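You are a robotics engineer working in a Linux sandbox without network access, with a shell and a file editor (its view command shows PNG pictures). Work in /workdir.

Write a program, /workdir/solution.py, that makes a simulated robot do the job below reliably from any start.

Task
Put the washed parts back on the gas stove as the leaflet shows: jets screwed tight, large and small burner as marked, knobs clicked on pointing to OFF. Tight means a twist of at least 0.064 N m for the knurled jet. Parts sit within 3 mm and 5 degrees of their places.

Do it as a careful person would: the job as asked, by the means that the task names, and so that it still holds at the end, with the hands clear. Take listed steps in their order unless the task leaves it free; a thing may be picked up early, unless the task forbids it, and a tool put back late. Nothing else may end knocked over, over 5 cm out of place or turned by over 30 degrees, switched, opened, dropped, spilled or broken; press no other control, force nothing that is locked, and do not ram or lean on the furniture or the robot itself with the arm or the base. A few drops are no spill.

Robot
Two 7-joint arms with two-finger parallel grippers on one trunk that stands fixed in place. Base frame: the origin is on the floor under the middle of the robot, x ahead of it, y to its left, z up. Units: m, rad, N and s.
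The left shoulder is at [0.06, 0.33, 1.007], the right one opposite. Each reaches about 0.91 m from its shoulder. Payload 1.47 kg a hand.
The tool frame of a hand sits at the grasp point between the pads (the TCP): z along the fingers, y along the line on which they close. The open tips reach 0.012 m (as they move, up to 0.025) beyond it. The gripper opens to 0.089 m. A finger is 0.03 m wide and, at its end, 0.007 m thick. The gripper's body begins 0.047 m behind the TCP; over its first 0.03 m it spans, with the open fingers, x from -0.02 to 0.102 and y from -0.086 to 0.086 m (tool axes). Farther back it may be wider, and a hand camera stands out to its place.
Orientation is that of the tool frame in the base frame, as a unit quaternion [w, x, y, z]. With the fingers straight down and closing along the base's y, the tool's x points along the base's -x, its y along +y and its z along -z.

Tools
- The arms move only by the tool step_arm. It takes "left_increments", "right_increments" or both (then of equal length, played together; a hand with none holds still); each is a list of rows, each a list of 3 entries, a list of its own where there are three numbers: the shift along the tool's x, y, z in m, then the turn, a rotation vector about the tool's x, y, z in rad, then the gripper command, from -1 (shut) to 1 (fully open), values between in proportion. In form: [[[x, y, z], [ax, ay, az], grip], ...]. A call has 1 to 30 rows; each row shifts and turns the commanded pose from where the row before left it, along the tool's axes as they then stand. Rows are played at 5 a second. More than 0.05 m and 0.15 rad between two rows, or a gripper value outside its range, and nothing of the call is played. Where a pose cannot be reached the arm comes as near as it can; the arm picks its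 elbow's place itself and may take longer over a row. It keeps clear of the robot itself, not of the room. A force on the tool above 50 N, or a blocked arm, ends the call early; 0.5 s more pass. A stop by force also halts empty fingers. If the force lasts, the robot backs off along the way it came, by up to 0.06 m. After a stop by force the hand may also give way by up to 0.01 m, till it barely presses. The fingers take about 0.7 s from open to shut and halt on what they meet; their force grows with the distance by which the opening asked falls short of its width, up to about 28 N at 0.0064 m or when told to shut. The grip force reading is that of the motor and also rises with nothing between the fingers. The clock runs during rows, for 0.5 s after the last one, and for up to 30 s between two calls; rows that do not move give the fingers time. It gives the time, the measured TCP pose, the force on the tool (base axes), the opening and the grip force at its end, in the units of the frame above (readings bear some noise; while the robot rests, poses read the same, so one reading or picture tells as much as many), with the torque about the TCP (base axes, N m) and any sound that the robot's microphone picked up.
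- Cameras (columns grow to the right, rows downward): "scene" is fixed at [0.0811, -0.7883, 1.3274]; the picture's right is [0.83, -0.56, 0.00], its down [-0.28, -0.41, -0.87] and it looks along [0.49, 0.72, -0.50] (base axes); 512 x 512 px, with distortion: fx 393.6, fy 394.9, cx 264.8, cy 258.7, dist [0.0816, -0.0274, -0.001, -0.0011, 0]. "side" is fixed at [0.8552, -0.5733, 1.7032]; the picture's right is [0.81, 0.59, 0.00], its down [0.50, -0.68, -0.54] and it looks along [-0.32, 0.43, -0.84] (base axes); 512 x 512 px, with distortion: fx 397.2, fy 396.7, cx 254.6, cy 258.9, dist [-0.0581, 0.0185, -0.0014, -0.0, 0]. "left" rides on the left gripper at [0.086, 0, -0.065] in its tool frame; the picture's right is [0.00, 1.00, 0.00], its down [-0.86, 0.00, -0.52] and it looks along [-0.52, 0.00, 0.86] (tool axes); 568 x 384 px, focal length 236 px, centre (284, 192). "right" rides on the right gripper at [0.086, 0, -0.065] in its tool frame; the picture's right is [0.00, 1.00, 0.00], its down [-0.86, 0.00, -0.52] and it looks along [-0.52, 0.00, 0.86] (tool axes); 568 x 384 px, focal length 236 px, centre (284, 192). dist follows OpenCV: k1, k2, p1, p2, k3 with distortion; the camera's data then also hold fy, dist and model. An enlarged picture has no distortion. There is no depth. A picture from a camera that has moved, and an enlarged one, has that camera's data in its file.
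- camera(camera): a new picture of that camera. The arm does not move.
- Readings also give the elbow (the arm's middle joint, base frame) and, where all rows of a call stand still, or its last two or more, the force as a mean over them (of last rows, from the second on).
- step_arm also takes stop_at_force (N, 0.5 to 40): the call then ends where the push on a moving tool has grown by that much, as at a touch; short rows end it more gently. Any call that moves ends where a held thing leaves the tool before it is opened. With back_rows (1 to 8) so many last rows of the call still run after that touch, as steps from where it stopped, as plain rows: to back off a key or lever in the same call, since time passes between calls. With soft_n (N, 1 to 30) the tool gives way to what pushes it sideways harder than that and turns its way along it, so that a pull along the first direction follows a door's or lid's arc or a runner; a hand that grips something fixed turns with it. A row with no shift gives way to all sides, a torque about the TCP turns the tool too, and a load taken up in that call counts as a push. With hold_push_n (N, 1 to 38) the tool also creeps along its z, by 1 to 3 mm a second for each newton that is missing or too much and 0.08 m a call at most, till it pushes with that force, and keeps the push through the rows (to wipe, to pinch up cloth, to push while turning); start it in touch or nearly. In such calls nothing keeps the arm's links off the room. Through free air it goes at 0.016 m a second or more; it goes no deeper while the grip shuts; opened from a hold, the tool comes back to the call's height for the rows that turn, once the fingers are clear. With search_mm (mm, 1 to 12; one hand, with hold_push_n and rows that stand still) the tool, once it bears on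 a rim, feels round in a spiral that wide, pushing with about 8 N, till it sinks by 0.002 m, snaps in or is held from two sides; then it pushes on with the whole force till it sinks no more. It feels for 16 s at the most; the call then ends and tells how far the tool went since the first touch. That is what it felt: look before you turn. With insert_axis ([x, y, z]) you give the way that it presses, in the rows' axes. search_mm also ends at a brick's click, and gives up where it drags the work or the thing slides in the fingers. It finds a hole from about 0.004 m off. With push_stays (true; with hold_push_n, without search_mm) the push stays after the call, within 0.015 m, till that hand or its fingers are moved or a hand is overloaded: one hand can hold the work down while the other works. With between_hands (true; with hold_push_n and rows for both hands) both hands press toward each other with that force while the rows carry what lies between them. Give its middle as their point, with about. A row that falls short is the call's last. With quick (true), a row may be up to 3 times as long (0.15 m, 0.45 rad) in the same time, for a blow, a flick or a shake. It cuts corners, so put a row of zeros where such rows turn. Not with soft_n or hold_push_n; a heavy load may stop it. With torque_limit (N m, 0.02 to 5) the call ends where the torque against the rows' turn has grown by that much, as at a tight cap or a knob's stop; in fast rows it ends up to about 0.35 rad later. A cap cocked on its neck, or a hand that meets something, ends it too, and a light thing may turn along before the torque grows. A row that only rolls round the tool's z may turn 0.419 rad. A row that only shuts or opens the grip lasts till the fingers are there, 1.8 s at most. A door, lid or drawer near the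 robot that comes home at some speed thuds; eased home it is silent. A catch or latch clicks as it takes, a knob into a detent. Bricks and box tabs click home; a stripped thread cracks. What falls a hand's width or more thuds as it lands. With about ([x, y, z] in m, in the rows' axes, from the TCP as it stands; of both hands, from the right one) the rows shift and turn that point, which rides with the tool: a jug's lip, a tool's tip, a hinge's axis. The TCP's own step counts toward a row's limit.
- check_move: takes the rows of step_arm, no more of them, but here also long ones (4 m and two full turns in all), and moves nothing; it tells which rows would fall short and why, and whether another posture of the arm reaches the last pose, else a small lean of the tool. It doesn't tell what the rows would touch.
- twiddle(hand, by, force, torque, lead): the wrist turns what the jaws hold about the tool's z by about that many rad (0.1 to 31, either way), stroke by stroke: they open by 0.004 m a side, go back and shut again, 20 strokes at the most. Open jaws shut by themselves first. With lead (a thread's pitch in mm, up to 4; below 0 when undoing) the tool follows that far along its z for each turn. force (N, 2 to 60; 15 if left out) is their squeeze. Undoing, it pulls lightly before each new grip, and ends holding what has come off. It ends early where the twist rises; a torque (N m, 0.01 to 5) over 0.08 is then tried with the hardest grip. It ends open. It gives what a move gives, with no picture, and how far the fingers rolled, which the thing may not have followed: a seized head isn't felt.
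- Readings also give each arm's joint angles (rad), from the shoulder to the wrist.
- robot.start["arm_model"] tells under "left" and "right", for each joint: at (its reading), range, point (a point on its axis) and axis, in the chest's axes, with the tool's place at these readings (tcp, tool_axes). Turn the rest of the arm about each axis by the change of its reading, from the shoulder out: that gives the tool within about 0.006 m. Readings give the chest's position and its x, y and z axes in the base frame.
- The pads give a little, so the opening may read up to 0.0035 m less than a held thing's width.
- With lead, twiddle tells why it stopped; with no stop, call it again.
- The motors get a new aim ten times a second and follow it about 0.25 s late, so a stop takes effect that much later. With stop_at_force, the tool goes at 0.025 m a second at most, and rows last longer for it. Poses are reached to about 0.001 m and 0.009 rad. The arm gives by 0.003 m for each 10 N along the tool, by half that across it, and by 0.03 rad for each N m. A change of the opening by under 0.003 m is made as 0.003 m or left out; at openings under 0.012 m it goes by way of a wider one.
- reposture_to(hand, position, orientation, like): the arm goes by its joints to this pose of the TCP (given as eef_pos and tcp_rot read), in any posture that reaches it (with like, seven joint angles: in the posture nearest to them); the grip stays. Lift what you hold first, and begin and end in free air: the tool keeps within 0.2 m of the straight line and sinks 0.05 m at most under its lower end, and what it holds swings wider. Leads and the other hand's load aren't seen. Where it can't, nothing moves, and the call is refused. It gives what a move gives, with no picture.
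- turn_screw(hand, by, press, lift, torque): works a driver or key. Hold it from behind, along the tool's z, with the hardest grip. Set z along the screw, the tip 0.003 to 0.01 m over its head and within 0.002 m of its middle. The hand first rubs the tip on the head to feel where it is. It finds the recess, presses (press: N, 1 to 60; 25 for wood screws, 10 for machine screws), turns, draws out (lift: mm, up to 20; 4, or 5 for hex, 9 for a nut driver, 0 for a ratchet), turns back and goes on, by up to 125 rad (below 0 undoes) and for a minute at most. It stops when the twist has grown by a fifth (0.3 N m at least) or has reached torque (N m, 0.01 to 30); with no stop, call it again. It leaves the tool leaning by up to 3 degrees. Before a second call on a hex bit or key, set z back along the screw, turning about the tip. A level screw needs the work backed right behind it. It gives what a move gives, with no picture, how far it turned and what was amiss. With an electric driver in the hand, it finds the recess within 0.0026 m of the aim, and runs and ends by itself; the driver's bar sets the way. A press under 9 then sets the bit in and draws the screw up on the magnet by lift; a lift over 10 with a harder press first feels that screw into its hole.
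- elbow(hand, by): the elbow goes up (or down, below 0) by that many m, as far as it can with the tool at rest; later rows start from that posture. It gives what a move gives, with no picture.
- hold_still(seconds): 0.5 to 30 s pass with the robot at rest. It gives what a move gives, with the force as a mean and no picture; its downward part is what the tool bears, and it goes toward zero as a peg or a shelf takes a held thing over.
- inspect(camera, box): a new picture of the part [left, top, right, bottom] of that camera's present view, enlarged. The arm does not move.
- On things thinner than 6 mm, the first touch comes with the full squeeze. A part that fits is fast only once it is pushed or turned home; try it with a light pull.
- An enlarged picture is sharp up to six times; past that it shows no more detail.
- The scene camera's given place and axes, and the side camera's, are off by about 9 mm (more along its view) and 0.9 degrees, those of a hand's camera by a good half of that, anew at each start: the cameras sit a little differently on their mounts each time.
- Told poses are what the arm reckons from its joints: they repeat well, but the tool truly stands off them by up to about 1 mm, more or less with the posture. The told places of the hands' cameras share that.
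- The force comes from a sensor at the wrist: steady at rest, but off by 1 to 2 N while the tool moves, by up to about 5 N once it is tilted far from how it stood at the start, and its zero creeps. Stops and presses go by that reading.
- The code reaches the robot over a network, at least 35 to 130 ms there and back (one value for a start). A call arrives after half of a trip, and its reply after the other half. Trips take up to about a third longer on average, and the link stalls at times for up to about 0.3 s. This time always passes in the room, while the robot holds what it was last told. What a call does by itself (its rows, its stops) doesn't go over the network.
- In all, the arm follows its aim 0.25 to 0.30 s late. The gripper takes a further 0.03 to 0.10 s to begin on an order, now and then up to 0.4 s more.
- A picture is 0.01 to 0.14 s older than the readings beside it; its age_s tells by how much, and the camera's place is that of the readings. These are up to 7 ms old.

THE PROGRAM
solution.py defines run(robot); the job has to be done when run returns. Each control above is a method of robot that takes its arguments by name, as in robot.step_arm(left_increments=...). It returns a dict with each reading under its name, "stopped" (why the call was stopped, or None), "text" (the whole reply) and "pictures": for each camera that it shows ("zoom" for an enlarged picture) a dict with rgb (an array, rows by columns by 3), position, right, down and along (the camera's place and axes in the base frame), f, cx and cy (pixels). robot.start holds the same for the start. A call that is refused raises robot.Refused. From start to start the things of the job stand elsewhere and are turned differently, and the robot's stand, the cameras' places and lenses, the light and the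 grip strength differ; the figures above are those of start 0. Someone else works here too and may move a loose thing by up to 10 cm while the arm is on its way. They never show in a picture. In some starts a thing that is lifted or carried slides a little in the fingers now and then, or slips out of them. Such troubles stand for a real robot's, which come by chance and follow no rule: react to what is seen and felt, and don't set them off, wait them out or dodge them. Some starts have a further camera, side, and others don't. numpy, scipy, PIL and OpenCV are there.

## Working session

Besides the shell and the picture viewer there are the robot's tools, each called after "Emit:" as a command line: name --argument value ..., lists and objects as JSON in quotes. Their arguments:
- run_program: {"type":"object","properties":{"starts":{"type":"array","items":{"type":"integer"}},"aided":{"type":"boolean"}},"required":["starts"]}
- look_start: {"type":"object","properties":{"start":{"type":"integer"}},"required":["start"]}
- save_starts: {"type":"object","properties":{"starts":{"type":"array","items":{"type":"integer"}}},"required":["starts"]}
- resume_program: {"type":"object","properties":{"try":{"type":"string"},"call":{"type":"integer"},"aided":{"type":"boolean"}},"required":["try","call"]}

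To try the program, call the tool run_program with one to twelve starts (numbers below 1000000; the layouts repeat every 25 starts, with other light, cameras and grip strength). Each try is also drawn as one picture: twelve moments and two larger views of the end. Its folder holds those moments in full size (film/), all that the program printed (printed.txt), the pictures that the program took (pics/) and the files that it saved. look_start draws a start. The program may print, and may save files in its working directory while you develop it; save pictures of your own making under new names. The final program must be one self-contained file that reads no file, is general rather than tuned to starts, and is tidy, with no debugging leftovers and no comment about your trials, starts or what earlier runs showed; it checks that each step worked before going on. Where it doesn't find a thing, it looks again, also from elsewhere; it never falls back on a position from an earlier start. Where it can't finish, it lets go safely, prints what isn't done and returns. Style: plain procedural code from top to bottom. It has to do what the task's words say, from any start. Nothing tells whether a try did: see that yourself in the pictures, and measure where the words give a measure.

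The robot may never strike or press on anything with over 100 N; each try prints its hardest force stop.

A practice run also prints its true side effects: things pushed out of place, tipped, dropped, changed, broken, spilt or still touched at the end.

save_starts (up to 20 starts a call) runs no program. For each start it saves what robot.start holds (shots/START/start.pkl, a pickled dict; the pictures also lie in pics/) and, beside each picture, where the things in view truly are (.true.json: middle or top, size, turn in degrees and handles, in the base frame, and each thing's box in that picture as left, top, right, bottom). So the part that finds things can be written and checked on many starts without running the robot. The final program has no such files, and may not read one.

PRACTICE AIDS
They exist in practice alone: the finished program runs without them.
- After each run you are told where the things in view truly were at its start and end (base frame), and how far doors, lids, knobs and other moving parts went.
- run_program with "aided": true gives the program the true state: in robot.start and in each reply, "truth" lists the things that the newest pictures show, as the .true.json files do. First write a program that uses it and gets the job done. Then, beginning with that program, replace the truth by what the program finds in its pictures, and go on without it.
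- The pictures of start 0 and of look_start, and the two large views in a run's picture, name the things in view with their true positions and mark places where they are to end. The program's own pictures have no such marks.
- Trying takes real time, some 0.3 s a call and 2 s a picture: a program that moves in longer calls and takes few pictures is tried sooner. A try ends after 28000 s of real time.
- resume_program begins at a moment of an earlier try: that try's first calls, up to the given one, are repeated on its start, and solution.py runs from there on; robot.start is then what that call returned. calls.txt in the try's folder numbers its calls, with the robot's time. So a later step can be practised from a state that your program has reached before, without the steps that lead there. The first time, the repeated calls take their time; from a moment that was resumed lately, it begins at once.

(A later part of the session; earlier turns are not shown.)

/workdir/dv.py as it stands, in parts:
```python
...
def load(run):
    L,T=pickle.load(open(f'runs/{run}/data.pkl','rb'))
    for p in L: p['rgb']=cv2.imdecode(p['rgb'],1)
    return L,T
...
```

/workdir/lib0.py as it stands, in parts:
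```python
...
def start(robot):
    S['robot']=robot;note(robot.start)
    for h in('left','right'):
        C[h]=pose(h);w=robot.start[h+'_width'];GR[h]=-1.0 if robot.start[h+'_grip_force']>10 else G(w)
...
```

```bash
cd /workdir; tail -n +22 runs/014_start9/log.txt | grep -v '^  ' | cut -c1-220
```

```text
# l labels [ 0.0596 -0.142 ]
# l seen support[[0.5079 0.2943 0.744 ] l1.8 y15 s0.32]
# l seen dish[[0.5031 0.2973 0.7501] l0.3 y0 s0.82]
# l seen large base[[0.4708 0.4075 0.7571] l11.6 y0 s0.18]
# l seen large ring[[0.6184 0.4423 0.7494] l0.1 y0 s0.66]
# l seen large cap[[0.4734 0.4251 0.7591] l21.3 y-0 s0.27]
# l seen small cap[[0.4803 0.4194 0.7498] l1.9 y-0 s0.63]
# l seen jet[[0.4532 0.1862 0.7543] l1.8 y0 s0.52]
# l seen support[[0.6638 0.2842 0.75  ] l0.3 y45 s0.62]
# l seen large base[[0.6922 0.4165 0.7486] l4.0 y-0 s0.18]
# l seen small base[[0.695  0.4185 0.7505] l0.3 y-0 s0.71]
# l seen knob[[0.6442 0.2373 0.7584] l26.8 y-142 s0.29]
# l seen knob[[0.7074 0.2998 0.7588] l28.8 y-143 s0.28]
# l seen large cap[[0.6445 0.2358 0.7606] l27.4 y-0 s0.13]
# l seen jet[[ 0.5094 -0.043   0.8153] l89.8 y120 s0.00]
# l seen knob[[ 0.4088 -0.0209  0.7448] l1.3 y131 s0.56]
# l seen jet[[0.4466 0.0582 0.7543] l0.6 y-0 s0.48]
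# r seen dish[[ 0.4446 -0.3353  0.7497] l0.4 y0 s0.68]
# r seen knob[[ 0.4212 -0.1526  0.7469] l2.0 y140 s0.73]
# r seen support[[ 0.6644 -0.3061  0.7488] l0.2 y45 s0.65]
# r seen large cap[[ 0.6441 -0.2461  0.7621] l26.5 y1 s0.13]
# r seen large base[[ 0.7446 -0.4576  0.7489] l0.6 y0 s0.75]
# r seen small ring[[ 0.6091 -0.4301  0.7498] l0.3 y0 s0.52]
# r seen large cap[[ 0.5171 -0.465   0.7488] l2.7 y0 s0.71]
# l plan cost 0.0 gap 8 pick h-15 t-2 end h-30 t0 -> jet[[0.6495 0.0788 0.8197] l0.0 y-0 s-1.00] 1.9812 2
# l !look jet[[0.4575 0.1834 0.752 ] l4.9 y0 s0.53]  TRUE err [ 0.8 -0.6  1.7] tilt 0 yaw -34.0
#   locate jet[[0.4574 0.1834 0.752 ] l4.6 y0 s0.53] jet[[0.4556 0.1835 0.7504] l0.0 y0 s0.52] 1.402
# l plan cost 0.1 gap 8 pick h-15 t0 end h-30 t0 -> jet[[0.6495 0.0788 0.8197] l0.0 y-0 s-1.00] 1.829 2
#   locate jet[[0.4554 0.1833 0.7495] l1.1 y-0 s0.41] jet[[0.4561 0.1836 0.7504] l0.0 y0 s0.33] -0.977
# l !hover jet[[0.4554 0.1833 0.7495] l1.1 y-0 s0.41] 0.3138  TRUE err [-0.6 -0.5 -0.8] tilt 0 yaw -34.0
# l !hold jet[[0.456  0.1838 0.7708] l1.2 y-15 s0.55] moved [ 0.3879 -0.5235 -0.92  ] [-0.5073  0.2379  0.0016]  TRUE err [ 0.  -0.  -0.4] tilt 3 yaw -34.0
# l !mate post[[0.6488 0.0814 0.8084] l0.0 y-0 s0.61] [-0.6793  2.6002 -0.0001]
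# l !hold jet[[0.61   0.1017 0.8207] l0.4 y-30 s0.55] moved [-0.2838  0.0036  0.2713] [-0.4103  0.0591  0.0027]  TRUE err [ 0.1 -0.2 -0.5] tilt 1 yaw -49.0
# l !hold jet[[0.6492 0.0811 0.834 ] l0.3 y-30 s0.55] moved [ 0.4737 -0.0108 -0.1026] [-0.0522  0.1332  0.0012]  TRUE err [ 0.1  0.  -0.2] tilt 1 yaw -49.0
# l !down jet[[0.649  0.0819 0.819 ] l0.3 y-30 s-1.00] -0.6667  TRUE err [-0.1 -0.2 -0.2] tilt 0 yaw -49.0
#   locate jet[[0.6483 0.0818 0.8188] l0.2 y-0 s0.46] jet[[0.6489 0.0815 0.8197] l0.0 y-0 s0.37] -0.8893
# l !placed jet[[0.6483 0.0818 0.8188] l0.2 y-0 s0.46] [-0.54    0.3824 -0.8813]  TRUE err [-0.7 -0.2 -0.4] tilt 0 yaw -49.0
# l strokes 60 0.7717 [0.     0.     0.0317] 0.0 [0.16   0.1202 0.086  0.0576 0.0348 0.0178 0.0064 0.0007 0.0007 0.0064 0.0178 0.0348 0.0576 0.086  0.1202 0.16  ]
# l twist 0 -0.01 [ 0.3  0.2 -0.3]
# l twist 1 -0.0015 [ 1.7 -2.5 -0.1]
# l twist 2 -0.0101 [-0.3 -0.4 -0.2]
# l twist 3 -0.0101 [-0.1 -0.6  0. ]
# l twist 4 -0.0201 [-0.3  0.2 -0.1]
# l twist 5 -0.0001 [ 0.4 -0.2 -0.2]
# l twist 6 -0.02 [-0.1  0.2  0.1]
# l twist 7 0.0001 [ 0.2  0.  -0.1]
# l twist 8 -0.01 [0.1 0.2 0. ]
# l twist 9 0.08 [0.  0.1 0.1]
# l twist 10 0.12 [-0.1 -0.1  0.1]
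# l twist 11 0.1 [-0.1  0.1  0.1]
# l twist 12 0.0799 [-0.3  0.2  0.2]
#   locate jet[[0.6483 0.0813 0.8155] l0.2 y-1 s0.48] jet[[0.6484 0.0814 0.8158] l0.0 y-1 s0.46] -0.3513
# l !tight jet[[0.6484 0.0814 0.8158] l0.0 y-1 s0.46]  TRUE err [-0.6 -0.6 -0.4] tilt 0 yaw -49.0
# r plan cost 0.0 gap 8 pick h30 t-0 end h15 t0 -> jet[[ 0.6481 -0.1012  0.8197] l0.0 y-0 s-1.00] 1.9846 2
# r !look jet[[0.4497 0.0588 0.7518] l5.5 y-1 s0.54]  TRUE err [1.3 0.1 1.5] tilt 0 yaw -163.0
#   locate jet[[0.4497 0.0588 0.7519] l5.5 y-1 s0.54] jet[[0.4485 0.0572 0.7504] l0.0 y-1 s0.52] 1.2471
# r plan cost 0.1 gap 8 pick h-1 t0 end h15 t0 -> jet[[ 0.6481 -0.1012  0.8197] l0.0 y-0 s-1.00] 1.8664 2
#   locate jet[[0.4483 0.057  0.7491] l0.6 y-1 s0.38] jet[[0.4485 0.0572 0.7504] l0.0 y-1 s0.28] -1.3698
# r !hover jet[[0.4483 0.057  0.7491] l0.6 y-1 s0.38] 0.2582  TRUE err [ 0.2 -1.  -1.2] tilt 0 yaw -163.0
# r TROUBLE there is no room to take the jet
# r plan cost 0.0 gap 8 pick h14 t1 end h15 t0 -> jet[[ 0.6481 -0.1012  0.8197] l0.0 y-0 s-1.00] 2.4895 2
# r !look jet[[0.4504 0.0578 0.7514] l5.1 y0 s0.53]  TRUE err [ 1.6 -0.5  1.1] tilt 0 yaw -163.0
#   locate jet[[0.4497 0.0574 0.7508] l3.3 y0 s0.53] jet[[0.4486 0.0571 0.7504] l0.0 y0 s0.52] 0.2655
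# r plan cost 0.1 gap 8 pick h0 t0 end h15 t0 -> jet[[ 0.6481 -0.1012  0.8197] l0.0 y-0 s-1.00] 1.8617 2
#   locate jet[[0.4488 0.0571 0.7493] l1.5 y0 s0.40] jet[[0.4486 0.0571 0.7504] l0.0 y0 s0.28] -1.1566
# r !hover jet[[0.4488 0.0571 0.7493] l1.5 y0 s0.40] 0.2883  TRUE err [ 0.6 -0.9 -0.9] tilt 0 yaw -163.0
# r TROUBLE there is no room to take the jet
# r plan cost 0.1 gap 8 pick h0 t1 end h15 t0 -> jet[[ 0.6481 -0.1012  0.8197] l0.0 y-0 s-1.00] 2.2187 2
# r !look jet[[0.4488 0.057  0.7503] l0.9 y-0 s0.52]  TRUE err [ 0.6 -1.   0. ] tilt 0 yaw -163.0
#   locate jet[[0.4487 0.0571 0.7502] l0.8 y-1 s0.52] jet[[0.4486 0.0569 0.7504] l0.0 y-1 s0.51] -0.267
# r plan cost 0.1 gap 8 pick h-1 t0 end h15 t0 -> jet[[ 0.6481 -0.1012  0.8197] l0.0 y-0 s-1.00] 1.8665 2
#   locate jet[[0.4486 0.0572 0.7492] l1.2 y-1 s0.39] jet[[0.4486 0.0569 0.7504] l0.0 y-1 s0.28] -1.2288
# r !hover jet[[0.4486 0.0572 0.7492] l1.2 y-1 s0.39] 0.2785  TRUE err [ 0.4 -1.  -1. ] tilt 0 yaw -163.0
# r !hold jet[[0.4484 0.0561 0.7694] l1.0 y-1 s0.55] moved [-0.3483  1.2739 -0.1345] [-0.0742 -0.7829 -0.0004]  TRUE err [ 0.3 -1.1 -0.9] tilt 1 yaw -163.0
# r !mate post[[ 0.6496 -0.1028  0.8077] l0.0 y-0 s0.73] [ 1.5584 -1.6134 -0.7186]
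# r !hold jet[[ 0.6049 -0.1126  0.8233] l0.2 y14 s0.57] moved [ 0.14    0.3884 -0.1947] [-0.0784 -0.13    0.0006]  TRUE err [ 0.9 -1.6 -1. ] tilt 1 yaw -148.0
# r !hold jet[[ 0.6489 -0.1023  0.8343] l0.2 y14 s0.56] moved [-0.2956 -0.2499  0.5548] [-0.0511  0.0794 -0.0004]  TRUE err [-0.1 -1.3 -0.9] tilt 1 yaw -148.0
# r !down jet[[ 0.6496 -0.1027  0.8186] l0.2 y14 s-1.00] -1.1142  TRUE err [ 0.6 -0.7 -0.6] tilt 0 yaw -150.0
#   locate jet[[ 0.6497 -0.103   0.8188] l1.7 y-2 s0.49] jet[[ 0.65   -0.1026  0.8197] l0.0 y-2 s0.39] -1.0187
# r !placed jet[[ 0.6497 -0.103   0.8188] l1.7 y-2 s0.49] [ 0.0706 -0.1613 -0.935 ]  TRUE err [ 0.5 -0.8 -0.5] tilt 0 yaw -150.0
# r strokes 60 0.7717 [0.     0.     0.0317] 0.0 [0.16   0.1202 0.086  0.0576 0.0348 0.0178 0.0064 0.0007 0.0007 0.0064 0.0178 0.0348 0.0576 0.086  0.1202 0.16  ]
# r twist 0 0.0004 [-3.   1.8  0.2]
# r twist 1 -0.0027 [-4.3  2.2  0.8]
# r twist 2 0.0244 [-5.   4.2  1. ]
# r twist 3 0.0265 [-6.8  5.6  1.6]
# r twist 4 0.0195 [-5.9  6.1  0. ]
# r twist 5 0.0231 [-6.6  6.   1.9]
# r twist 6 0.0107 [-5.9  6.3  0.2]
# r twist 7 -0.0002 [-8.2  5.9  2.1]
# r twist 8 0.0277 [-8.7  5.6  1.1]
# r twist 9 0.0108 [-7.4  5.2  2.4]
# r twist 10 0.0082 [-7.3  6.4  0.7]
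# r twist 11 0.025 [-8.3  6.1  2.6]
# r twist 12 0.0289 [-7.3  6.2  2.1]
#   locate jet[[ 0.6501 -0.1029  0.8167] l0.9 y-1 s0.47] jet[[ 0.6502 -0.1037  0.8157] l0.0 y-1 s0.37] 0.9369
# r !tight jet[[ 0.6501 -0.1029  0.8167] l0.9 y-1 s0.47]  TRUE err [ 0.3 -1.  -0.6] tilt 0 yaw 173.0
# l plan cost 0.0 gap 8 pick h0 t-0 end h-30 t0 -> dish[[0.6495 0.0788 0.8084] l0.0 y-0 s-1.00] 1.5649 2
# l !look dish[[0.504  0.2972 0.7493] l0.9 y0 s0.80]  TRUE err [ 0.1 -0.9 -0.2] tilt 0 yaw 86.0
#   locate dish[[0.504  0.2972 0.7493] l0.9 y0 s0.80] dish[[0.504  0.2972 0.7504] l0.0 y-0 s0.69] -2.1237
# l plan cost 0.0 gap 8 pick h-0 t-1 end h-15 t0 -> dish[[0.6495 0.0788 0.8084] l0.0 y-0 s-1.00] 1.3554 2
#   locate dish[[0.5039 0.2973 0.7494] l1.0 y0 s0.62] dish[[0.504  0.2974 0.7504] l0.0 y0 s0.49] -2.1903
# l !hover dish[[0.5039 0.2973 0.7494] l1.0 y0 s0.62] 0.4259  TRUE err [ 0.  -0.8 -0.1] tilt 0 yaw 86.0
# l !hold dish[[0.5034 0.2988 0.7585] l9.1 y-0 s0.49] moved [ 1.0381 -0.744  10.827 ] [ 8.6772  0.1756 -0.0104]  TRUE err [-1.5 -2.2 -2.1] tilt 9 yaw 87.0
# l !mate post[[0.653  0.0823 0.8065] l0.0 y-0 s0.02] [ 3.5212  3.5171 -1.9407]
# l TROUBLE the post that the dish goes on is not seen in its place
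```

View /workdir/runs/014_start9/film.png

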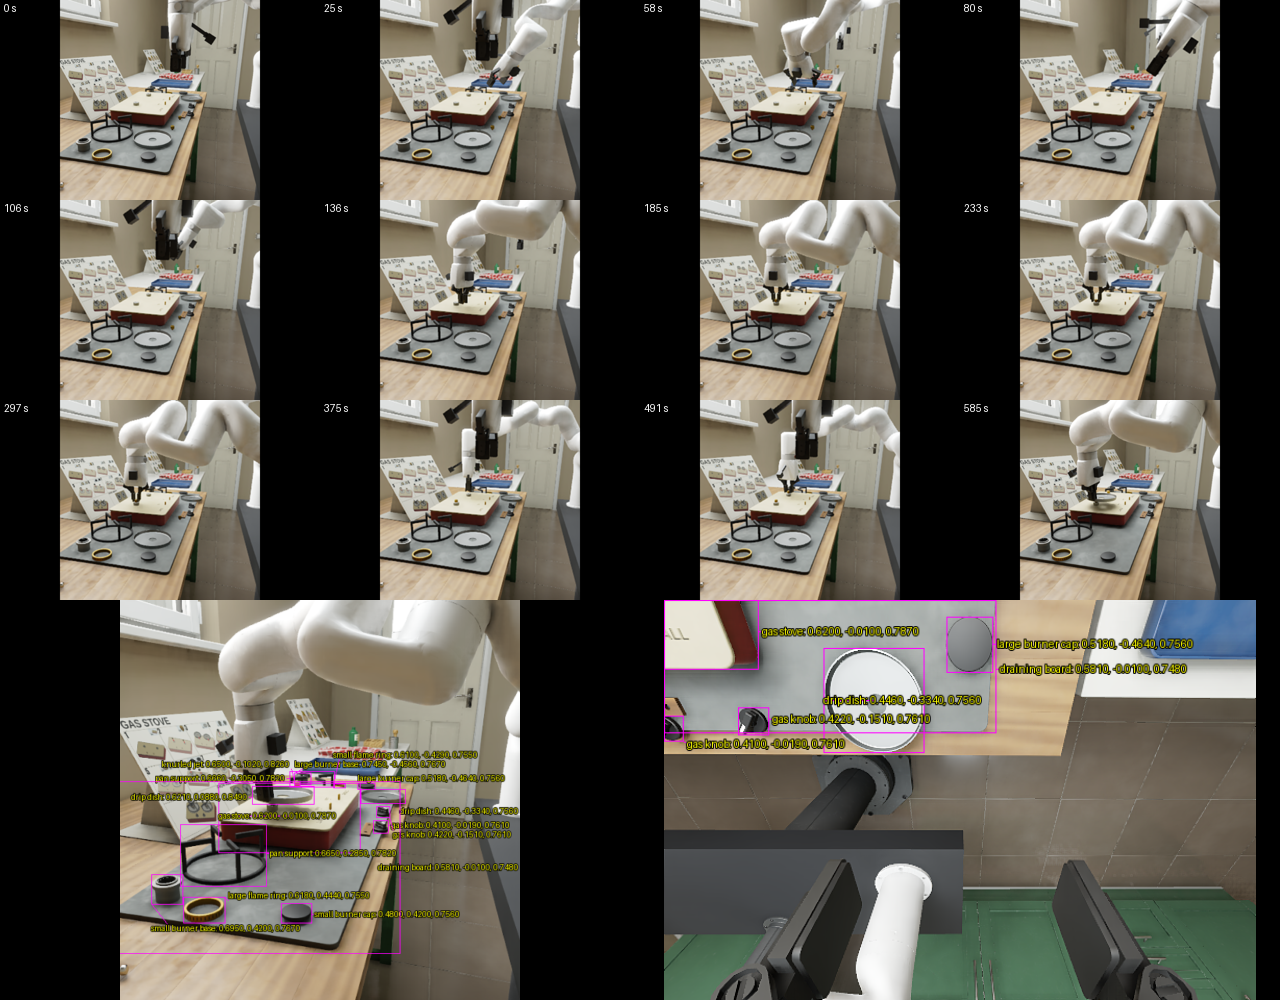

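```bash
cd /workdir; grep -n "strokes" runs/014_start9/log.txt; awk '/# l strokes/{f=1} f{print; n++} n>18{exit}' runs/014_start9/log.txt | cut -c1-150;  awk '/# r strokes/{f=1} f{print; n++} n>24{exit}' runs/014_start9/log.txt | cut -c1-150; awk '/# r twist 11/{f=1} f{print; n++} n>6{exit}' runs/014_start9/log.txt | cut -c1-150
```

```text
87:# l strokes 60 0.7717 [0.     0.     0.0317] 0.0 [0.16   0.1202 0.086  0.0576 0.0348 0.0178 0.0064 0.0007 0.0007 0.0064 0.0178 0.0348 0.0576 0.086  0.1202 0.16  ]
213:# r strokes 60 0.7717 [0.     0.     0.0317] 0.0 [0.16   0.1202 0.086  0.0576 0.0348 0.0178 0.0064 0.0007 0.0007 0.0064 0.0178 0.0348 0.0576 0.086  0.1202 0.16  ]
# l strokes 60 0.7717 [0.     0.     0.0317] 0.0 [0.16   0.1202 0.086  0.0576 0.0348 0.0178 0.0064 0.0007 0.0007 0.0064 0.0178 0.0348 0.0576 0.086  0.
   161.7 l n17 at [0.6489 0.0813 0.8732] h37 t0 err [ 0.6 -0.5 -0.1] F [ 0.3  0.2 -0.1] T [-0.05  0.05  0.  ] w 23.2 q [ 170  -50 -128   76  -39   72 
   163.1 l n4 at [0.6486 0.0822 0.8733] h37 t0 err [ 1.  -0.1  0. ] F [ 0.2  0.2 -0.2] T [-0.05  0.02  0.01] w 23.2 q [ 170  -50 -128   76  -39   72  
   165.0 l n6 at [0.6478 0.0821 0.8566] h37 t0 err [0.5 0.2 0.1] F [0.3 0.4 0.1] T [-0.07  0.03  0.  ] w 23.2 q [ 170  -51 -129   78  -41   70   81] e
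   167.0 l n7 at [0.6476 0.0821 0.8502] h37 t0 err [ 0.3  0.2 -0.3] F [ 0.2  0.3 -0.1] T [-0.06  0.03  0.02] w 23.2 q [ 170  -52 -129   78  -41   69  
   168.2 l n2 at [0.6481 0.0813 0.8499] h37 t0 err [ 0.8 -0.6 -0.6] F [ 2.1 -1.3 -0.1] T [-0.12 -0.04  0.02] w 14.9 q [ 170  -52 -129   78  -41   69  
   173.2 l n18 at [0.6483 0.0818 0.8496] h-83 t0 err [ 0.3  0.2 -0.9] F [ 0.6  0.5 -0.2] T [-0.1   0.05 -0.01] w 14.9 q [ 163  -61 -112   77  -56   77
   175.3 l n2 at [0.6482 0.0818 0.8504] h-83 t0 err [ 0.2  0.2 -0.1] F [0.3 0.3 0.1] T [-0.06  0.03  0.  ] w 23.6 q [ 163  -61 -112   77  -56   77  -3
# l twist 0 -0.01 [ 0.3  0.2 -0.3]
   179.5 l n18 at [0.6485 0.0817 0.8502] h37 t0 err [ 0.5  0.1 -0.6] F [0.3 0.2 0. ] T [-0.04  0.04  0.01] w 23.6 q [ 169  -52 -129   78  -41   69   8
   180.8 l n2 at [0.6486 0.0816 0.8501] h37 t0 err [ 0.6  0.  -0.7] F [ 0.6 -0.1 -0.1] T [-0.05  0.04  0.01] w 14.9 q [ 169  -52 -129   78  -41   69  
   185.0 l n18 at [0.6484 0.0812 0.8498] h-83 t0 err [ 0.4 -0.4 -0.7] F [ 2.  -2.2 -0.3] T [-0.08  0.09  0.01] w 14.9 q [ 163  -62 -112   77  -57   78
   186.2 l n2 at [0.6488 0.0819 0.8508] h-83 t-0 err [0.8 0.3 0.3] F [ 0.3  0.3 -0.2] T [-0.06  0.04  0.01] w 23.6 q [ 163  -62 -112   76  -57   78  -
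# l twist 1 -0.0015 [ 1.7 -2.5 -0.1]
   190.4 l n18 at [0.6487 0.0817 0.8504] h37 t-0 err [ 0.7  0.1 -0.4] F [ 0.5  0.2 -0.1] T [-0.04  0.08  0.01] w 23.6 q [ 169  -52 -128   78  -42   70
   191.7 l n2 at [0.6488 0.0816 0.8504] h37 t-0 err [ 0.8  0.  -0.4] F [ 1.  -0.3  0. ] T [-0.04  0.06  0.01] w 14.9 q [ 169  -52 -128   78  -42   70 
   196.7 l n18 at [0.6484 0.0811 0.8499] h-83 t0 err [ 0.4 -0.5 -0.6] F [ 0.  -0.2 -0.1] T [-0.04  0.01  0.  ] w 14.9 q [ 163  -61 -113   77  -56   77
   198.7 l n2 at [0.6488 0.082  0.8502] h-83 t0 err [ 0.8  0.4 -0.3] F [0.3 0.2 0.1] T [-0.05  0.04  0.01] w 22.8 q [ 163  -61 -113   77  -56   77  -3
# l twist 2 -0.0101 [-0.3 -0.4 -0.2]
# r strokes 60 0.7717 [0.     0.     0.0317] 0.0 [0.16   0.1202 0.086  0.0576 0.0348 0.0178 0.0064 0.0007 0.0007 0.0064 0.0178 0.0348 0.0576 0.086  0.
   396.0 r n17 at [ 0.6506 -0.1025  0.8738] h81 t0 err [0.9 0.5 0.4] F [0.1 0.  0.2] T [0.01 0.02 0.01] w 22.8 q [ 15  37   8  81  -5  62 -57] est 0.5
   397.4 r n4 at [ 0.6497 -0.103   0.8737] h81 t0 err [0.9 0.4 0.3] F [0.  0.  0.1] T [0.01 0.01 0.02] w 22.8 q [ 15  37   8  82  -5  62 -57] est 0.56
   399.2 r n6 at [ 0.6495 -0.1028  0.8563] h81 t0 err [0.7 0.6 0.1] F [-0.2  0.1  0.4] T [-0.01 -0.03  0.01] w 22.8 q [ 15  38   8  83  -5  60 -57] es
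   401.2 r n7 at [ 0.6498 -0.1029  0.8498] h81 t0 err [ 1.   0.5 -0.4] F [-0.2 -0.1  0.3] T [ 0.02 -0.02  0.01] w 22.8 q [ 15  38   8  83  -6  59 -57]
   402.5 r n2 at [ 0.6486 -0.1025  0.8496] h81 t0 err [-0.2  0.9 -0.6] F [-2.8 -0.3  0.6] T [0.03 0.07 0.01] w 14.9 q [ 15  38   8  83  -6  59 -57] es
   406.7 r n18 at [ 0.6482 -0.1011  0.8493] h-39 t-0 err [-0.5  2.4 -1.2] F [-2.9  1.7  0.3] T [0.08 0.03 0.02] w 14.9 q [ 31  39 -13  83  10  60  54]
   407.9 r n2 at [ 0.6495 -0.1027  0.8508] h-39 t-0 err [ 1.1 -0.4  0.9] F [ 0.1 -0.1  0.1] T [0.02 0.02 0.02] w 22.8 q [ 31  39 -13  83  10  60  54] 
# r twist 0 0.0004 [-3.   1.8  0.2]
   412.1 r n18 at [ 0.6498 -0.1041  0.8514] h81 t0 err [ 1.1 -0.6  0.6] F [-0.1 -0.1  0.2] T [ 0.02 -0.01  0.02] w 22.8 q [ 15  38   8  83  -5  59 -57
   413.3 r n2 at [ 0.6489 -0.1036  0.8513] h81 t0 err [ 0.2 -0.1  0.5] F [-3.  -0.4  1. ] T [0.01 0.07 0.04] w 14.9 q [ 15  38   8  83  -5  59 -57] es
   417.6 r n18 at [ 0.6472 -0.1     0.8508] h-39 t-0 err [-1.5  3.5  0.3] F [-4.5  2.   0.9] T [0.16 0.06 0.01] w 14.9 q [ 31  39 -13  83  10  60  54]
   419.2 r n2 at [ 0.6472 -0.1     0.8508] h-39 t-0 err [-0.7  1.7  0.2] F [-0.2 -0.2  0.1] T [ 0.05 -0.02  0.02] w 22.8 q [ 31  39 -13  83  10  60  5
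# r twist 1 -0.0027 [-4.3  2.2  0.8]
   423.4 r n18 at [ 0.6502 -0.1056  0.8513] h81 t0 err [ 1.5 -2.1  0.5] F [ 0.2  0.4 -0.1] T [-0.05  0.04  0.01] w 22.8 q [ 14  38   9  83  -7  59 -56
   424.6 r n2 at [ 0.6484 -0.1049  0.851 ] h81 t0 err [-1.  -0.4 -0.1] F [-3.9 -0.3  1.2] T [-0.01  0.13  0.03] w 14.9 q [ 14  38   9  83  -7  59 -56]
   428.9 r n18 at [ 0.6465 -0.0994  0.8507] h-39 t-0 err [-2.2  4.1  0.2] F [-5.   4.5  1. ] T [0.1  0.13 0.03] w 14.9 q [ 30  38 -12  83   9  60  55]
   430.5 r n2 at [ 0.6465 -0.0994  0.8507] h-39 t-0 err [-1.1  2.   0.1] F [0.  0.3 0. ] T [-0.03  0.    0.01] w 23.6 q [ 30  38 -12  83   9  60  55] 
# r twist 2 0.0244 [-5.   4.2  1. ]
   434.7 r n18 at [ 0.6506 -0.1067  0.851 ] h81 t-0 err [ 1.9 -3.2  0.2] F [0.  0.2 0.2] T [-0.02  0.    0.02] w 23.6 q [ 13  38  11  83  -8  59 -56] 
   435.9 r n2 at [ 0.6483 -0.1061  0.8507] h81 t-0 err [-1.3 -1.  -0.2] F [-4.5 -0.4  1.8] T [0.02 0.15 0.02] w 14.9 q [ 13  38  11  83  -8  60 -56] e
   440.2 r n18 at [ 0.6458 -0.0988  0.8503] h-38 t-1 err [-2.9  4.7 -0.2] F [-6.8  5.4  1.7] T [0.12 0.19 0.03] w 14.9 q [ 29  38 -10  83   8  60  55]
   441.8 r n2 at [ 0.6458 -0.0988  0.8503] h-38 t-1 err [-1.4  2.3 -0.1] F [ 0.  -0.2  0.1] T [0.04 0.01 0.01] w 22.8 q [ 29  38 -10  83   8  60  55] 
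# r twist 3 0.0265 [-6.8  5.6  1.6]
   446.0 r n18 at [ 0.6513 -0.1079  0.8509] h81 t-0 err [ 2.6 -4.4  0.1] F [0.  0.3 0.3] T [-0.05  0.01  0.01] w 22.8 q [ 12  38  12  83  -9  59 -55] 
# r twist 11 0.025 [-8.3  6.1  2.6]
   536.7 r n18 at [ 0.6513 -0.1086  0.8509] h81 t-0 err [ 2.6 -5.1  0.1] F [0.  0.4 0.2] T [-0.06  0.01  0.01] w 23.6 q [  9  39  16  83 -12  60 -53] 
   537.9 r n2 at [ 0.6489 -0.1076  0.8508] h81 t-0 err [-1.1 -1.6 -0.1] F [-5.5  0.   2. ] T [-0.02  0.11  0.03] w 14.9 q [  9  39  16  83 -12  60 -53
   542.1 r n18 at [ 0.6454 -0.0981  0.8504] h-38 t-1 err [-3.3  5.4 -0.1] F [-7.4  6.6  2.4] T [0.12 0.22 0.03] w 14.9 q [25 38 -5 83  4 60 57] est 0.
   543.8 r n2 at [ 0.6454 -0.0981  0.8504] h-38 t-1 err [-1.6  2.7 -0. ] F [-0.1  0.4  0.3] T [-0.06 -0.01  0.01] w 22.8 q [25 38 -5 83  4 60 57] est 
# r twist 12 0.0289 [-7.3  6.2  2.1]
   548.0 r n18 at [ 0.6521 -0.1087  0.8507] h81 t-0 err [ 3.4 -5.2 -0.1] F [0.  0.1 0.4] T [-0.01  0.    0.02] w 22.8 q [  9  39  16  83 -12  59 -53] 
```

```bash
cd /workdir; awk '/# r !hover/{c++} c==3{print; n++} n>26{exit}' runs/014_start9/log.txt | cut -c1-190; tail -5 runs/014_start9/calls.txt; ls runs/014_start9 runs/014_start9/pics | head -30
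```

```text
# r !hover jet[[0.4486 0.0572 0.7492] l1.2 y-1 s0.39] 0.2785  TRUE err [ 0.4 -1.  -1. ] tilt 0 yaw -163.0
   357.5 r n10 at [0.4475 0.0562 0.8046] h-1 t1 err [-0.5 -0.6  0.7] F [-0.1  0.2 -0.2] T [-0.02  0.    0.02] w 24.8 q [ 44  26   1 111  -1  41  46] est 0.467 [  0  41 -46]   
   358.9 r n4 at [0.4483 0.0576 0.8048] h-1 t1 err [-0.2  0.2  0.9] F [-0.1  0.2  0.2] T [-0.02  0.01  0.02] w 24.8 q [ 44  26   1 111  -1  41  46] est 0.468 [  0  41 -46]   
   360.7 r n6 at [0.4482 0.0566 0.787 ] h-1 t1 err [-0.   0.1  1. ] F [-0.1  0.1  0.4] T [-0.01 -0.01  0.02] w 24.8 q [ 44  28   1 111  -1  39  46] est 0.466 [  0  39 -46] {'stop_at_force': 
   362.8 r n7 at [0.4478 0.0566 0.7802] h-1 t1 err [-0.4  0.1  0.2] F [0.  0.2 0.3] T [-0.03  0.01  0.02] w 24.8 q [ 44  29   1 112  -1  38  46] est 0.465 [  0  38 -46] {'stop_at_force': 4} 
   364.2 r n2 at [0.4479 0.0568 0.7804] h-1 t1 err [-0.3  0.3  0.4] F [-0.1  0.1  0.4] T [-0.03  0.01  0.02] w 14.9 q [ 44  29   1 112  -1  38  46] est 0.466 [  0  38 -46]   
   366.4 r n8 at [0.4481 0.0568 0.8004] h-1 t1 err [-0.1  0.3  0.4] F [-0.2  0.1 -0.3] T [-0.01 -0.01  0.01] w 14.9 q [ 44  26   1 111  -1  41  46] est 0.467 [  0  41 -46]   
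# r !hold jet[[0.4484 0.0561 0.7694] l1.0 y-1 s0.55] moved [-0.3483  1.2739 -0.1345] [-0.0742 -0.7829 -0.0004]  TRUE err [ 0.3 -1.1 -0.9] tilt 1 yaw -163.0
   371.5 r n21 at [ 0.6042 -0.1112  0.8541] h14 t1 err [0.1 0.1 0.4] F [-0.1  0.  -0.2] T [-0.01  0.    0.02] w 14.9 q [23 28 -1 98  1 52  7] est 0.515 [ 0 53 -7]   
# r !mate post[[ 0.6496 -0.1028  0.8077] l0.0 y-0 s0.73] [ 1.5584 -1.6134 -0.7186]
# r !hold jet[[ 0.6049 -0.1126  0.8233] l0.2 y14 s0.57] moved [ 0.14    0.3884 -0.1947] [-0.0784 -0.13    0.0006]  TRUE err [ 0.9 -1.6 -1. ] tilt 1 yaw -148.0
   374.7 r n10 at [ 0.6486 -0.1011  0.8657] h14 t1 err [-0.4  0.2  0.4] F [-0.1  0.1  0.1] T [-0.01  0.    0.01] w 14.9 q [22 36 -1 83  1 59  6] est 0.561 [ 0 59 -7]   
# r !hold jet[[ 0.6489 -0.1023  0.8343] l0.2 y14 s0.56] moved [-0.2956 -0.2499  0.5548] [-0.0511  0.0794 -0.0004]  TRUE err [-0.1 -1.3 -0.9] tilt 1 yaw -148.0
   376.3 r n4 at [ 0.6496 -0.1009  0.8664] h14 t1 err [-0.   0.9  1.1] F [-0.1  0.1 -0.1] T [-0.03  0.    0.02] w 14.9 q [22 36 -1 83  1 60  6] est 0.562 [ 0 60 -7]   
   377.8 r n4 at [ 0.6492 -0.102   0.8553] h14 t1 err [-0.1  0.5  1.3] F [ 0.1 -0.1 -0.1] T [0.02 0.02 0.01] w 14.9 q [22 37 -1 84  1 58  6] est 0.560 [ 0 58 -6] {'stop_at_force': 5}  
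   379.8 r n7 at [ 0.6493 -0.1015  0.85  ] h14 t1 err [-0.  1.  2.] F [-1.9  0.2  3.1] T [-0.06  0.02  0.02] w 14.9 q [22 37 -1 84  1 58  6] est 0.559 [ 0 57 -7] {'stop_at_force': 5}  
# r !down jet[[ 0.6496 -0.1027  0.8186] l0.2 y14 s-1.00] -1.1142  TRUE err [ 0.6 -0.7 -0.6] tilt 0 yaw -150.0
   381.1 r n2 at [ 0.6495 -0.1017  0.8489] h14 t1 err [0.2 0.8 0.9] F [-0.3 -0.1  0.4] T [ 0.02 -0.04  0.02] w 30.8 q [22 37 -1 84  1 57  6] est 0.559 [ 0 57 -6]   
   383.1 r n7 at [ 0.6495 -0.1018  0.8636] h14 t1 err [0.2 0.7 0.6] F [-0.2  0.   0.3] T [ 0.   -0.02  0.01] w 30.8 q [22 36 -1 83  1 59  6] est 0.561 [ 0 59 -6]   
   385.5 r n9 at [ 0.6502 -0.1016  0.8748] h14 t1 err [0.9 0.9 0.8] F [0.1 0.  0. ] T [0.01 0.02 0.01] w 30.8 q [22 36 -1 83  1 61  6] est 0.564 [ 0 61 -6]   
   388.4 r n9 at [ 0.6502 -0.1016  0.8748] h14 t1 err [0.9 0.9 0.8] F [-0.1  0.1  0. ] T [-0.01  0.    0.01] w 88.8 q [22 36 -1 83  1 61  6] est 0.564 [ 0 61 -6]   
   391.1 r n10 at [ 0.6026 -0.1149  0.9055] h14 t1 err [0.3 0.4 0. ] F [0.2 0.2 0.2] T [-0.03  0.04  0.01] w 88.8 q [23 24 -1 96  1 59  7] est 0.524 [ 0 59 -7]   
#   locate jet[[ 0.6497 -0.103   0.8188] l1.7 y-2 s0.49] jet[[ 0.65   -0.1026  0.8197] l0.0 y-2 s0.39] -1.0187
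# r !placed jet[[ 0.6497 -0.103   0.8188] l1.7 y-2 s0.49] [ 0.0706 -0.1613 -0.935 ]  TRUE err [ 0.5 -0.8 -0.5] tilt 0 yaw -150.0
# r strokes 60 0.7717 [0.     0.     0.0317] 0.0 [0.16   0.1202 0.086  0.0576 0.0348 0.0178 0.0064 0.0007 0.0007 0.0064 0.0178 0.0348 0.0576 0.086  0.1202 0.16  ]
   396.0 r n17 at [ 0.6506 -0.1025  0.8738] h81 t0 err [0.9 0.5 0.4] F [0.1 0.  0.2] T [0.01 0.02 0.01] w 22.8 q [ 15  37   8  81  -5  62 -57] est 0.567 [ 0 62 60]   
   397.4 r n4 at [ 0.6497 -0.103   0.8737] h81 t0 err [0.9 0.4 0.3] F [0.  0.  0.1] T [0.01 0.01 0.02] w 22.8 q [ 15  37   8  82  -5  62 -57] est 0.566 [ 0 62 60]   
311 579.4 s inspect
312 579.6 s camera
313 584.8 s step_arm
314 584.9 s inspect
315 585.0 s camera
runs/014_start9:
calls.txt
film
film.png
log.txt
pics
printed.txt
solution.py

runs/014_start9/pics:
000_left.json
000_left.png
000_right.json
000_right.png
000_scene.json
000_scene.png
000_side.json
000_side.png
005_zoom.json
005_zoom.png
006_zoom.json
006_zoom.png
007_zoom.json
007_zoom.png
009_zoom.json
009_zoom.png
010_zoom.json
010_zoom.png
013_zoom.json
013_zoom.png
```

```bash
cd /workdir; grep -E '^ +[0-9.]+ l n' runs/014_start9/log.txt | sed -E 's/err.* w / w /' | cut -c1-140 | awk 'NR>9 && NR<32'; grep -E '^ +[0-9.]+ l n' runs/014_start9/log.txt | sed -E 's/err.* w / w /' | cut -c1-140 | tail -18; python - <<'EOF'
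import pickle,numpy as np
s=pickle.load(open('/workdir/shots/9/start.pkl','rb'))
m=s['arm_model']['left'];print({k:np.round(np.degrees(v)) if k in('range','at') else np.round(v,3) for k,v in m.items()})
m=s['arm_model']['right'];print({k:np.round(np.degrees(v)) if k in('range','at') else np.round(v,3) for k,v in m.items() if k in('range','at','axis')})
EOF
```

```text
    75.4 l n6 at [ 0.4795 -0.0098  0.9977] h-0 t31  w 88.8 q [ 55  -1 -10 122 -34  41  68] est 0.414 [34 41 66]   
    78.9 l n14 at [0.3621 0.3509 1.0178] h-0 t31  w 88.8 q [ 35 -75 -30 163 -45  62  30] est 0.212 [-5 47 -5]   
    84.5 l n8 at [0.5222 0.3492 1.018 ] h0 t31  w 88.8 q [ 54 -37 -52 140 -48  40  32] est 0.326 [-3 28 -4]   
    90.4 l n10 at [0.5203 0.1094 1.0173] h0 t31  w 88.8 q [ 66 -13 -34 129 -37  39  56] est 0.381 [27 36 46]   
    94.1 l n8 at [0.3602 0.1107 1.0175] h0 t31  w 88.8 q [ 67 -39 -17 149 -43  56  73] est 0.285 [30 49 59]   
    99.2 l n13 at [0.4209 0.4495 1.0602] h0 t0  w 88.8 q [ 64 -48 -55 118 -38  93  17] est 0.427 [  0  78 -18]   
   117.5 l n20 at [0.41   0.1972 0.8422] h-15 t-2  w 88.8 q [102 -28 -80 143 -37  51  34] est 0.317 [ 0 42  6]   
   121.2 l n11 at [0.4558 0.1836 0.7866] h-15 t-0  w 88.8 q [ 130  -30 -111  136  -44   42   37] est 0.349 [ 0 32  5]   
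   124.3 l n10 at [0.4555 0.1839 0.8033] h-15 t0  w 30.4 q [ 125  -28 -106  136  -41   43   34] est 0.348 [-1 34  4]   
   126.1 l n6 at [0.4552 0.184  0.7873] h-15 t0  w 30.4 q [ 129  -30 -110  136  -43   41   36] est 0.346 [-2 31  4] {'stop_at_force': 4}  
   128.1 l n7 at [0.4555 0.1842 0.7805] h-15 t0  w 30.4 q [ 130  -30 -112  136  -45   41   37] est 0.346 [-1 30  4] {'stop_at_force': 4}  
   129.3 l n2 at [0.4555 0.1842 0.7805] h-15 t0  w 15.2 q [ 130  -30 -112  136  -45   41   37] est 0.346 [-1 30  4]   
   131.5 l n8 at [0.4556 0.1838 0.8009] h-15 t0  w 15.2 q [ 126  -28 -107  136  -41   43   35] est 0.348 [-1 33  4]   
   136.4 l n19 at [0.6098 0.1011 0.8511] h-30 t-0  w 15.2 q [ 159  -48 -120   91  -45   68   19] est 0.529 [ 1 55 -7]   
   139.9 l n11 at [0.6483 0.0804 0.8643] h-30 t-0  w 15.2 q [ 168  -54 -123   76  -46   74   16] est 0.573 [ 1 62 -6]   
   141.8 l n4 at [0.6483 0.0804 0.8644] h-30 t-0  w 15.2 q [ 168  -54 -123   76  -46   74   16] est 0.573 [ 1 62 -6]   
   143.2 l n4 at [0.6478 0.0812 0.8537] h-30 t-0  w 15.2 q [ 167  -55 -123   77  -47   73   16] est 0.571 [ 1 61 -6] {'stop_at_force': 5}  
   145.2 l n7 at [0.6481 0.0812 0.8493] h-30 t-0  w 14.9 q [ 167  -55 -123   77  -47   73   17] est 0.570 [ 1 60 -6] {'stop_at_force': 5} st
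   146.7 l n2 at [0.6481 0.0812 0.8492] h-30 t-0  w 30.8 q [ 167  -55 -123   77  -47   73   17] est 0.570 [ 1 60 -6]   
   148.7 l n7 at [0.6482 0.0811 0.864 ] h-30 t-0  w 30.8 q [ 167  -54 -122   76  -47   74   16] est 0.573 [ 1 62 -7]   
   151.1 l n9 at [0.6476 0.0814 0.8741] h-30 t-0  w 30.8 q [ 167  -53 -122   76  -46   75   16] est 0.574 [ 1 64 -7]   
   154.0 l n9 at [0.6476 0.0814 0.8741] h-30 t-0  w 88.4 q [ 167  -53 -122   76  -46   75   16] est 0.574 [ 1 64 -7]   
   302.7 l n18 at [0.6487 0.0821 0.8504] h37 t-0  w 22.8 q [ 169  -52 -127   78  -42   70   81] est 0.571 [ 0 61 60]   
   303.9 l n2 at [0.6489 0.0818 0.8504] h37 t0  w 14.9 q [ 169  -53 -127   78  -42   70   81] est 0.571 [ 0 61 60]   
   308.2 l n18 at [0.6484 0.0815 0.8505] h-83 t-0  w 14.9 q [ 163  -62 -111   77  -58   78  -32] est 0.569 [  0  60 -60]   
   309.4 l n2 at [0.6484 0.0815 0.8505] h-83 t-0  w 22.8 q [ 163  -62 -111   77  -58   78  -32] est 0.569 [  0  60 -60]   
   313.6 l n18 at [0.6487 0.0821 0.8505] h37 t0  w 22.8 q [ 169  -53 -127   78  -43   71   82] est 0.571 [ 0 61 60]   
   315.9 l n8 at [0.6482 0.0815 0.8705] h37 t0  w 22.8 q [ 169  -52 -126   76  -42   73   81] est 0.574 [ 0 63 60]   
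   318.3 l n9 at [0.6483 0.0815 0.8733] h37 t0  w 88.8 q [ 169  -51 -126   76  -42   73   81] est 0.575 [ 0 64 60]   
   321.0 l n10 at [0.6106 0.0528 0.9046] h37 t0  w 88.8 q [ 168  -46 -122   82  -40   74   86] est 0.561 [ 0 65 64]   
   324.1 l n7 at [0.6103 0.0529 0.9797] h37 t0  w 88.8 q [ 169  -43 -120   73  -37   84   83] est 0.584 [ 0 76 64]   
   327.9 l n16 at [0.4212 0.45   1.0616] h0 t0  w 88.8 q [ 66 -50 -55 118 -39  95  19] est 0.428 [  0  78 -18]   
   565.5 l n16 at [0.4716 0.2972 0.894 ] h-0 t-0  w 88.8 q [ 91 -37 -80 133 -41  63  36] est 0.364 [ 0 50  5]   
   569.1 l n13 at [0.504  0.3633 0.7854] h-0 t-1  w 88.8 q [ 106  -42 -108  129  -55   52   34] est 0.373 [ 1 33 -4]   
   572.2 l n10 at [0.5043 0.3634 0.8   ] h-0 t-1  w 20.4 q [ 104  -41 -105  129  -52   54   32] est 0.376 [ 1 36 -4]   
   573.8 l n5 at [0.505  0.3622 0.786 ] h-0 t-1  w 20.4 q [ 106  -42 -108  129  -54   52   34] est 0.376 [ 1 34 -4] {'stop_at_force': 4}  
   575.8 l n7 at [0.5048 0.363  0.7794] h-0 t-1  w 20.4 q [ 107  -42 -109  129  -55   52   34] est 0.375 [ 1 33 -3] {'stop_at_force': 4}  
   577.1 l n2 at [0.5049 0.3628 0.7796] h-0 t-1  w 5.2 q [ 107  -43 -109  129  -55   52   34] est 0.376 [ 0 33 -4]   
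   579.3 l n8 at [0.5039 0.3628 0.7995] h-0 t-1  w 4.4 q [ 105  -41 -106  129  -52   54   32] est 0.376 [ 1 36 -4]   
   584.8 l n23 at [0.6375 0.1533 0.8753] h-15 t-0  w 4.4 q [ 147  -54 -111   88  -44   70   25] est 0.540 [-10  59  -6]   Traceback (most recent call last):
  File "<stdin>", line 3, in <module>
    return _wrapfunc(a, 'round', decimals=decimals, out=out)
    return _wrapit(obj, method, *args, **kwds)
    result = getattr(arr, method)(*args, **kwds)
numpy._core._exceptions._UFuncOutputCastingError: Cannot cast ufunc 'multiply' output from dtype('float64') to dtype('bool') with casting rule 'same_kind'
```

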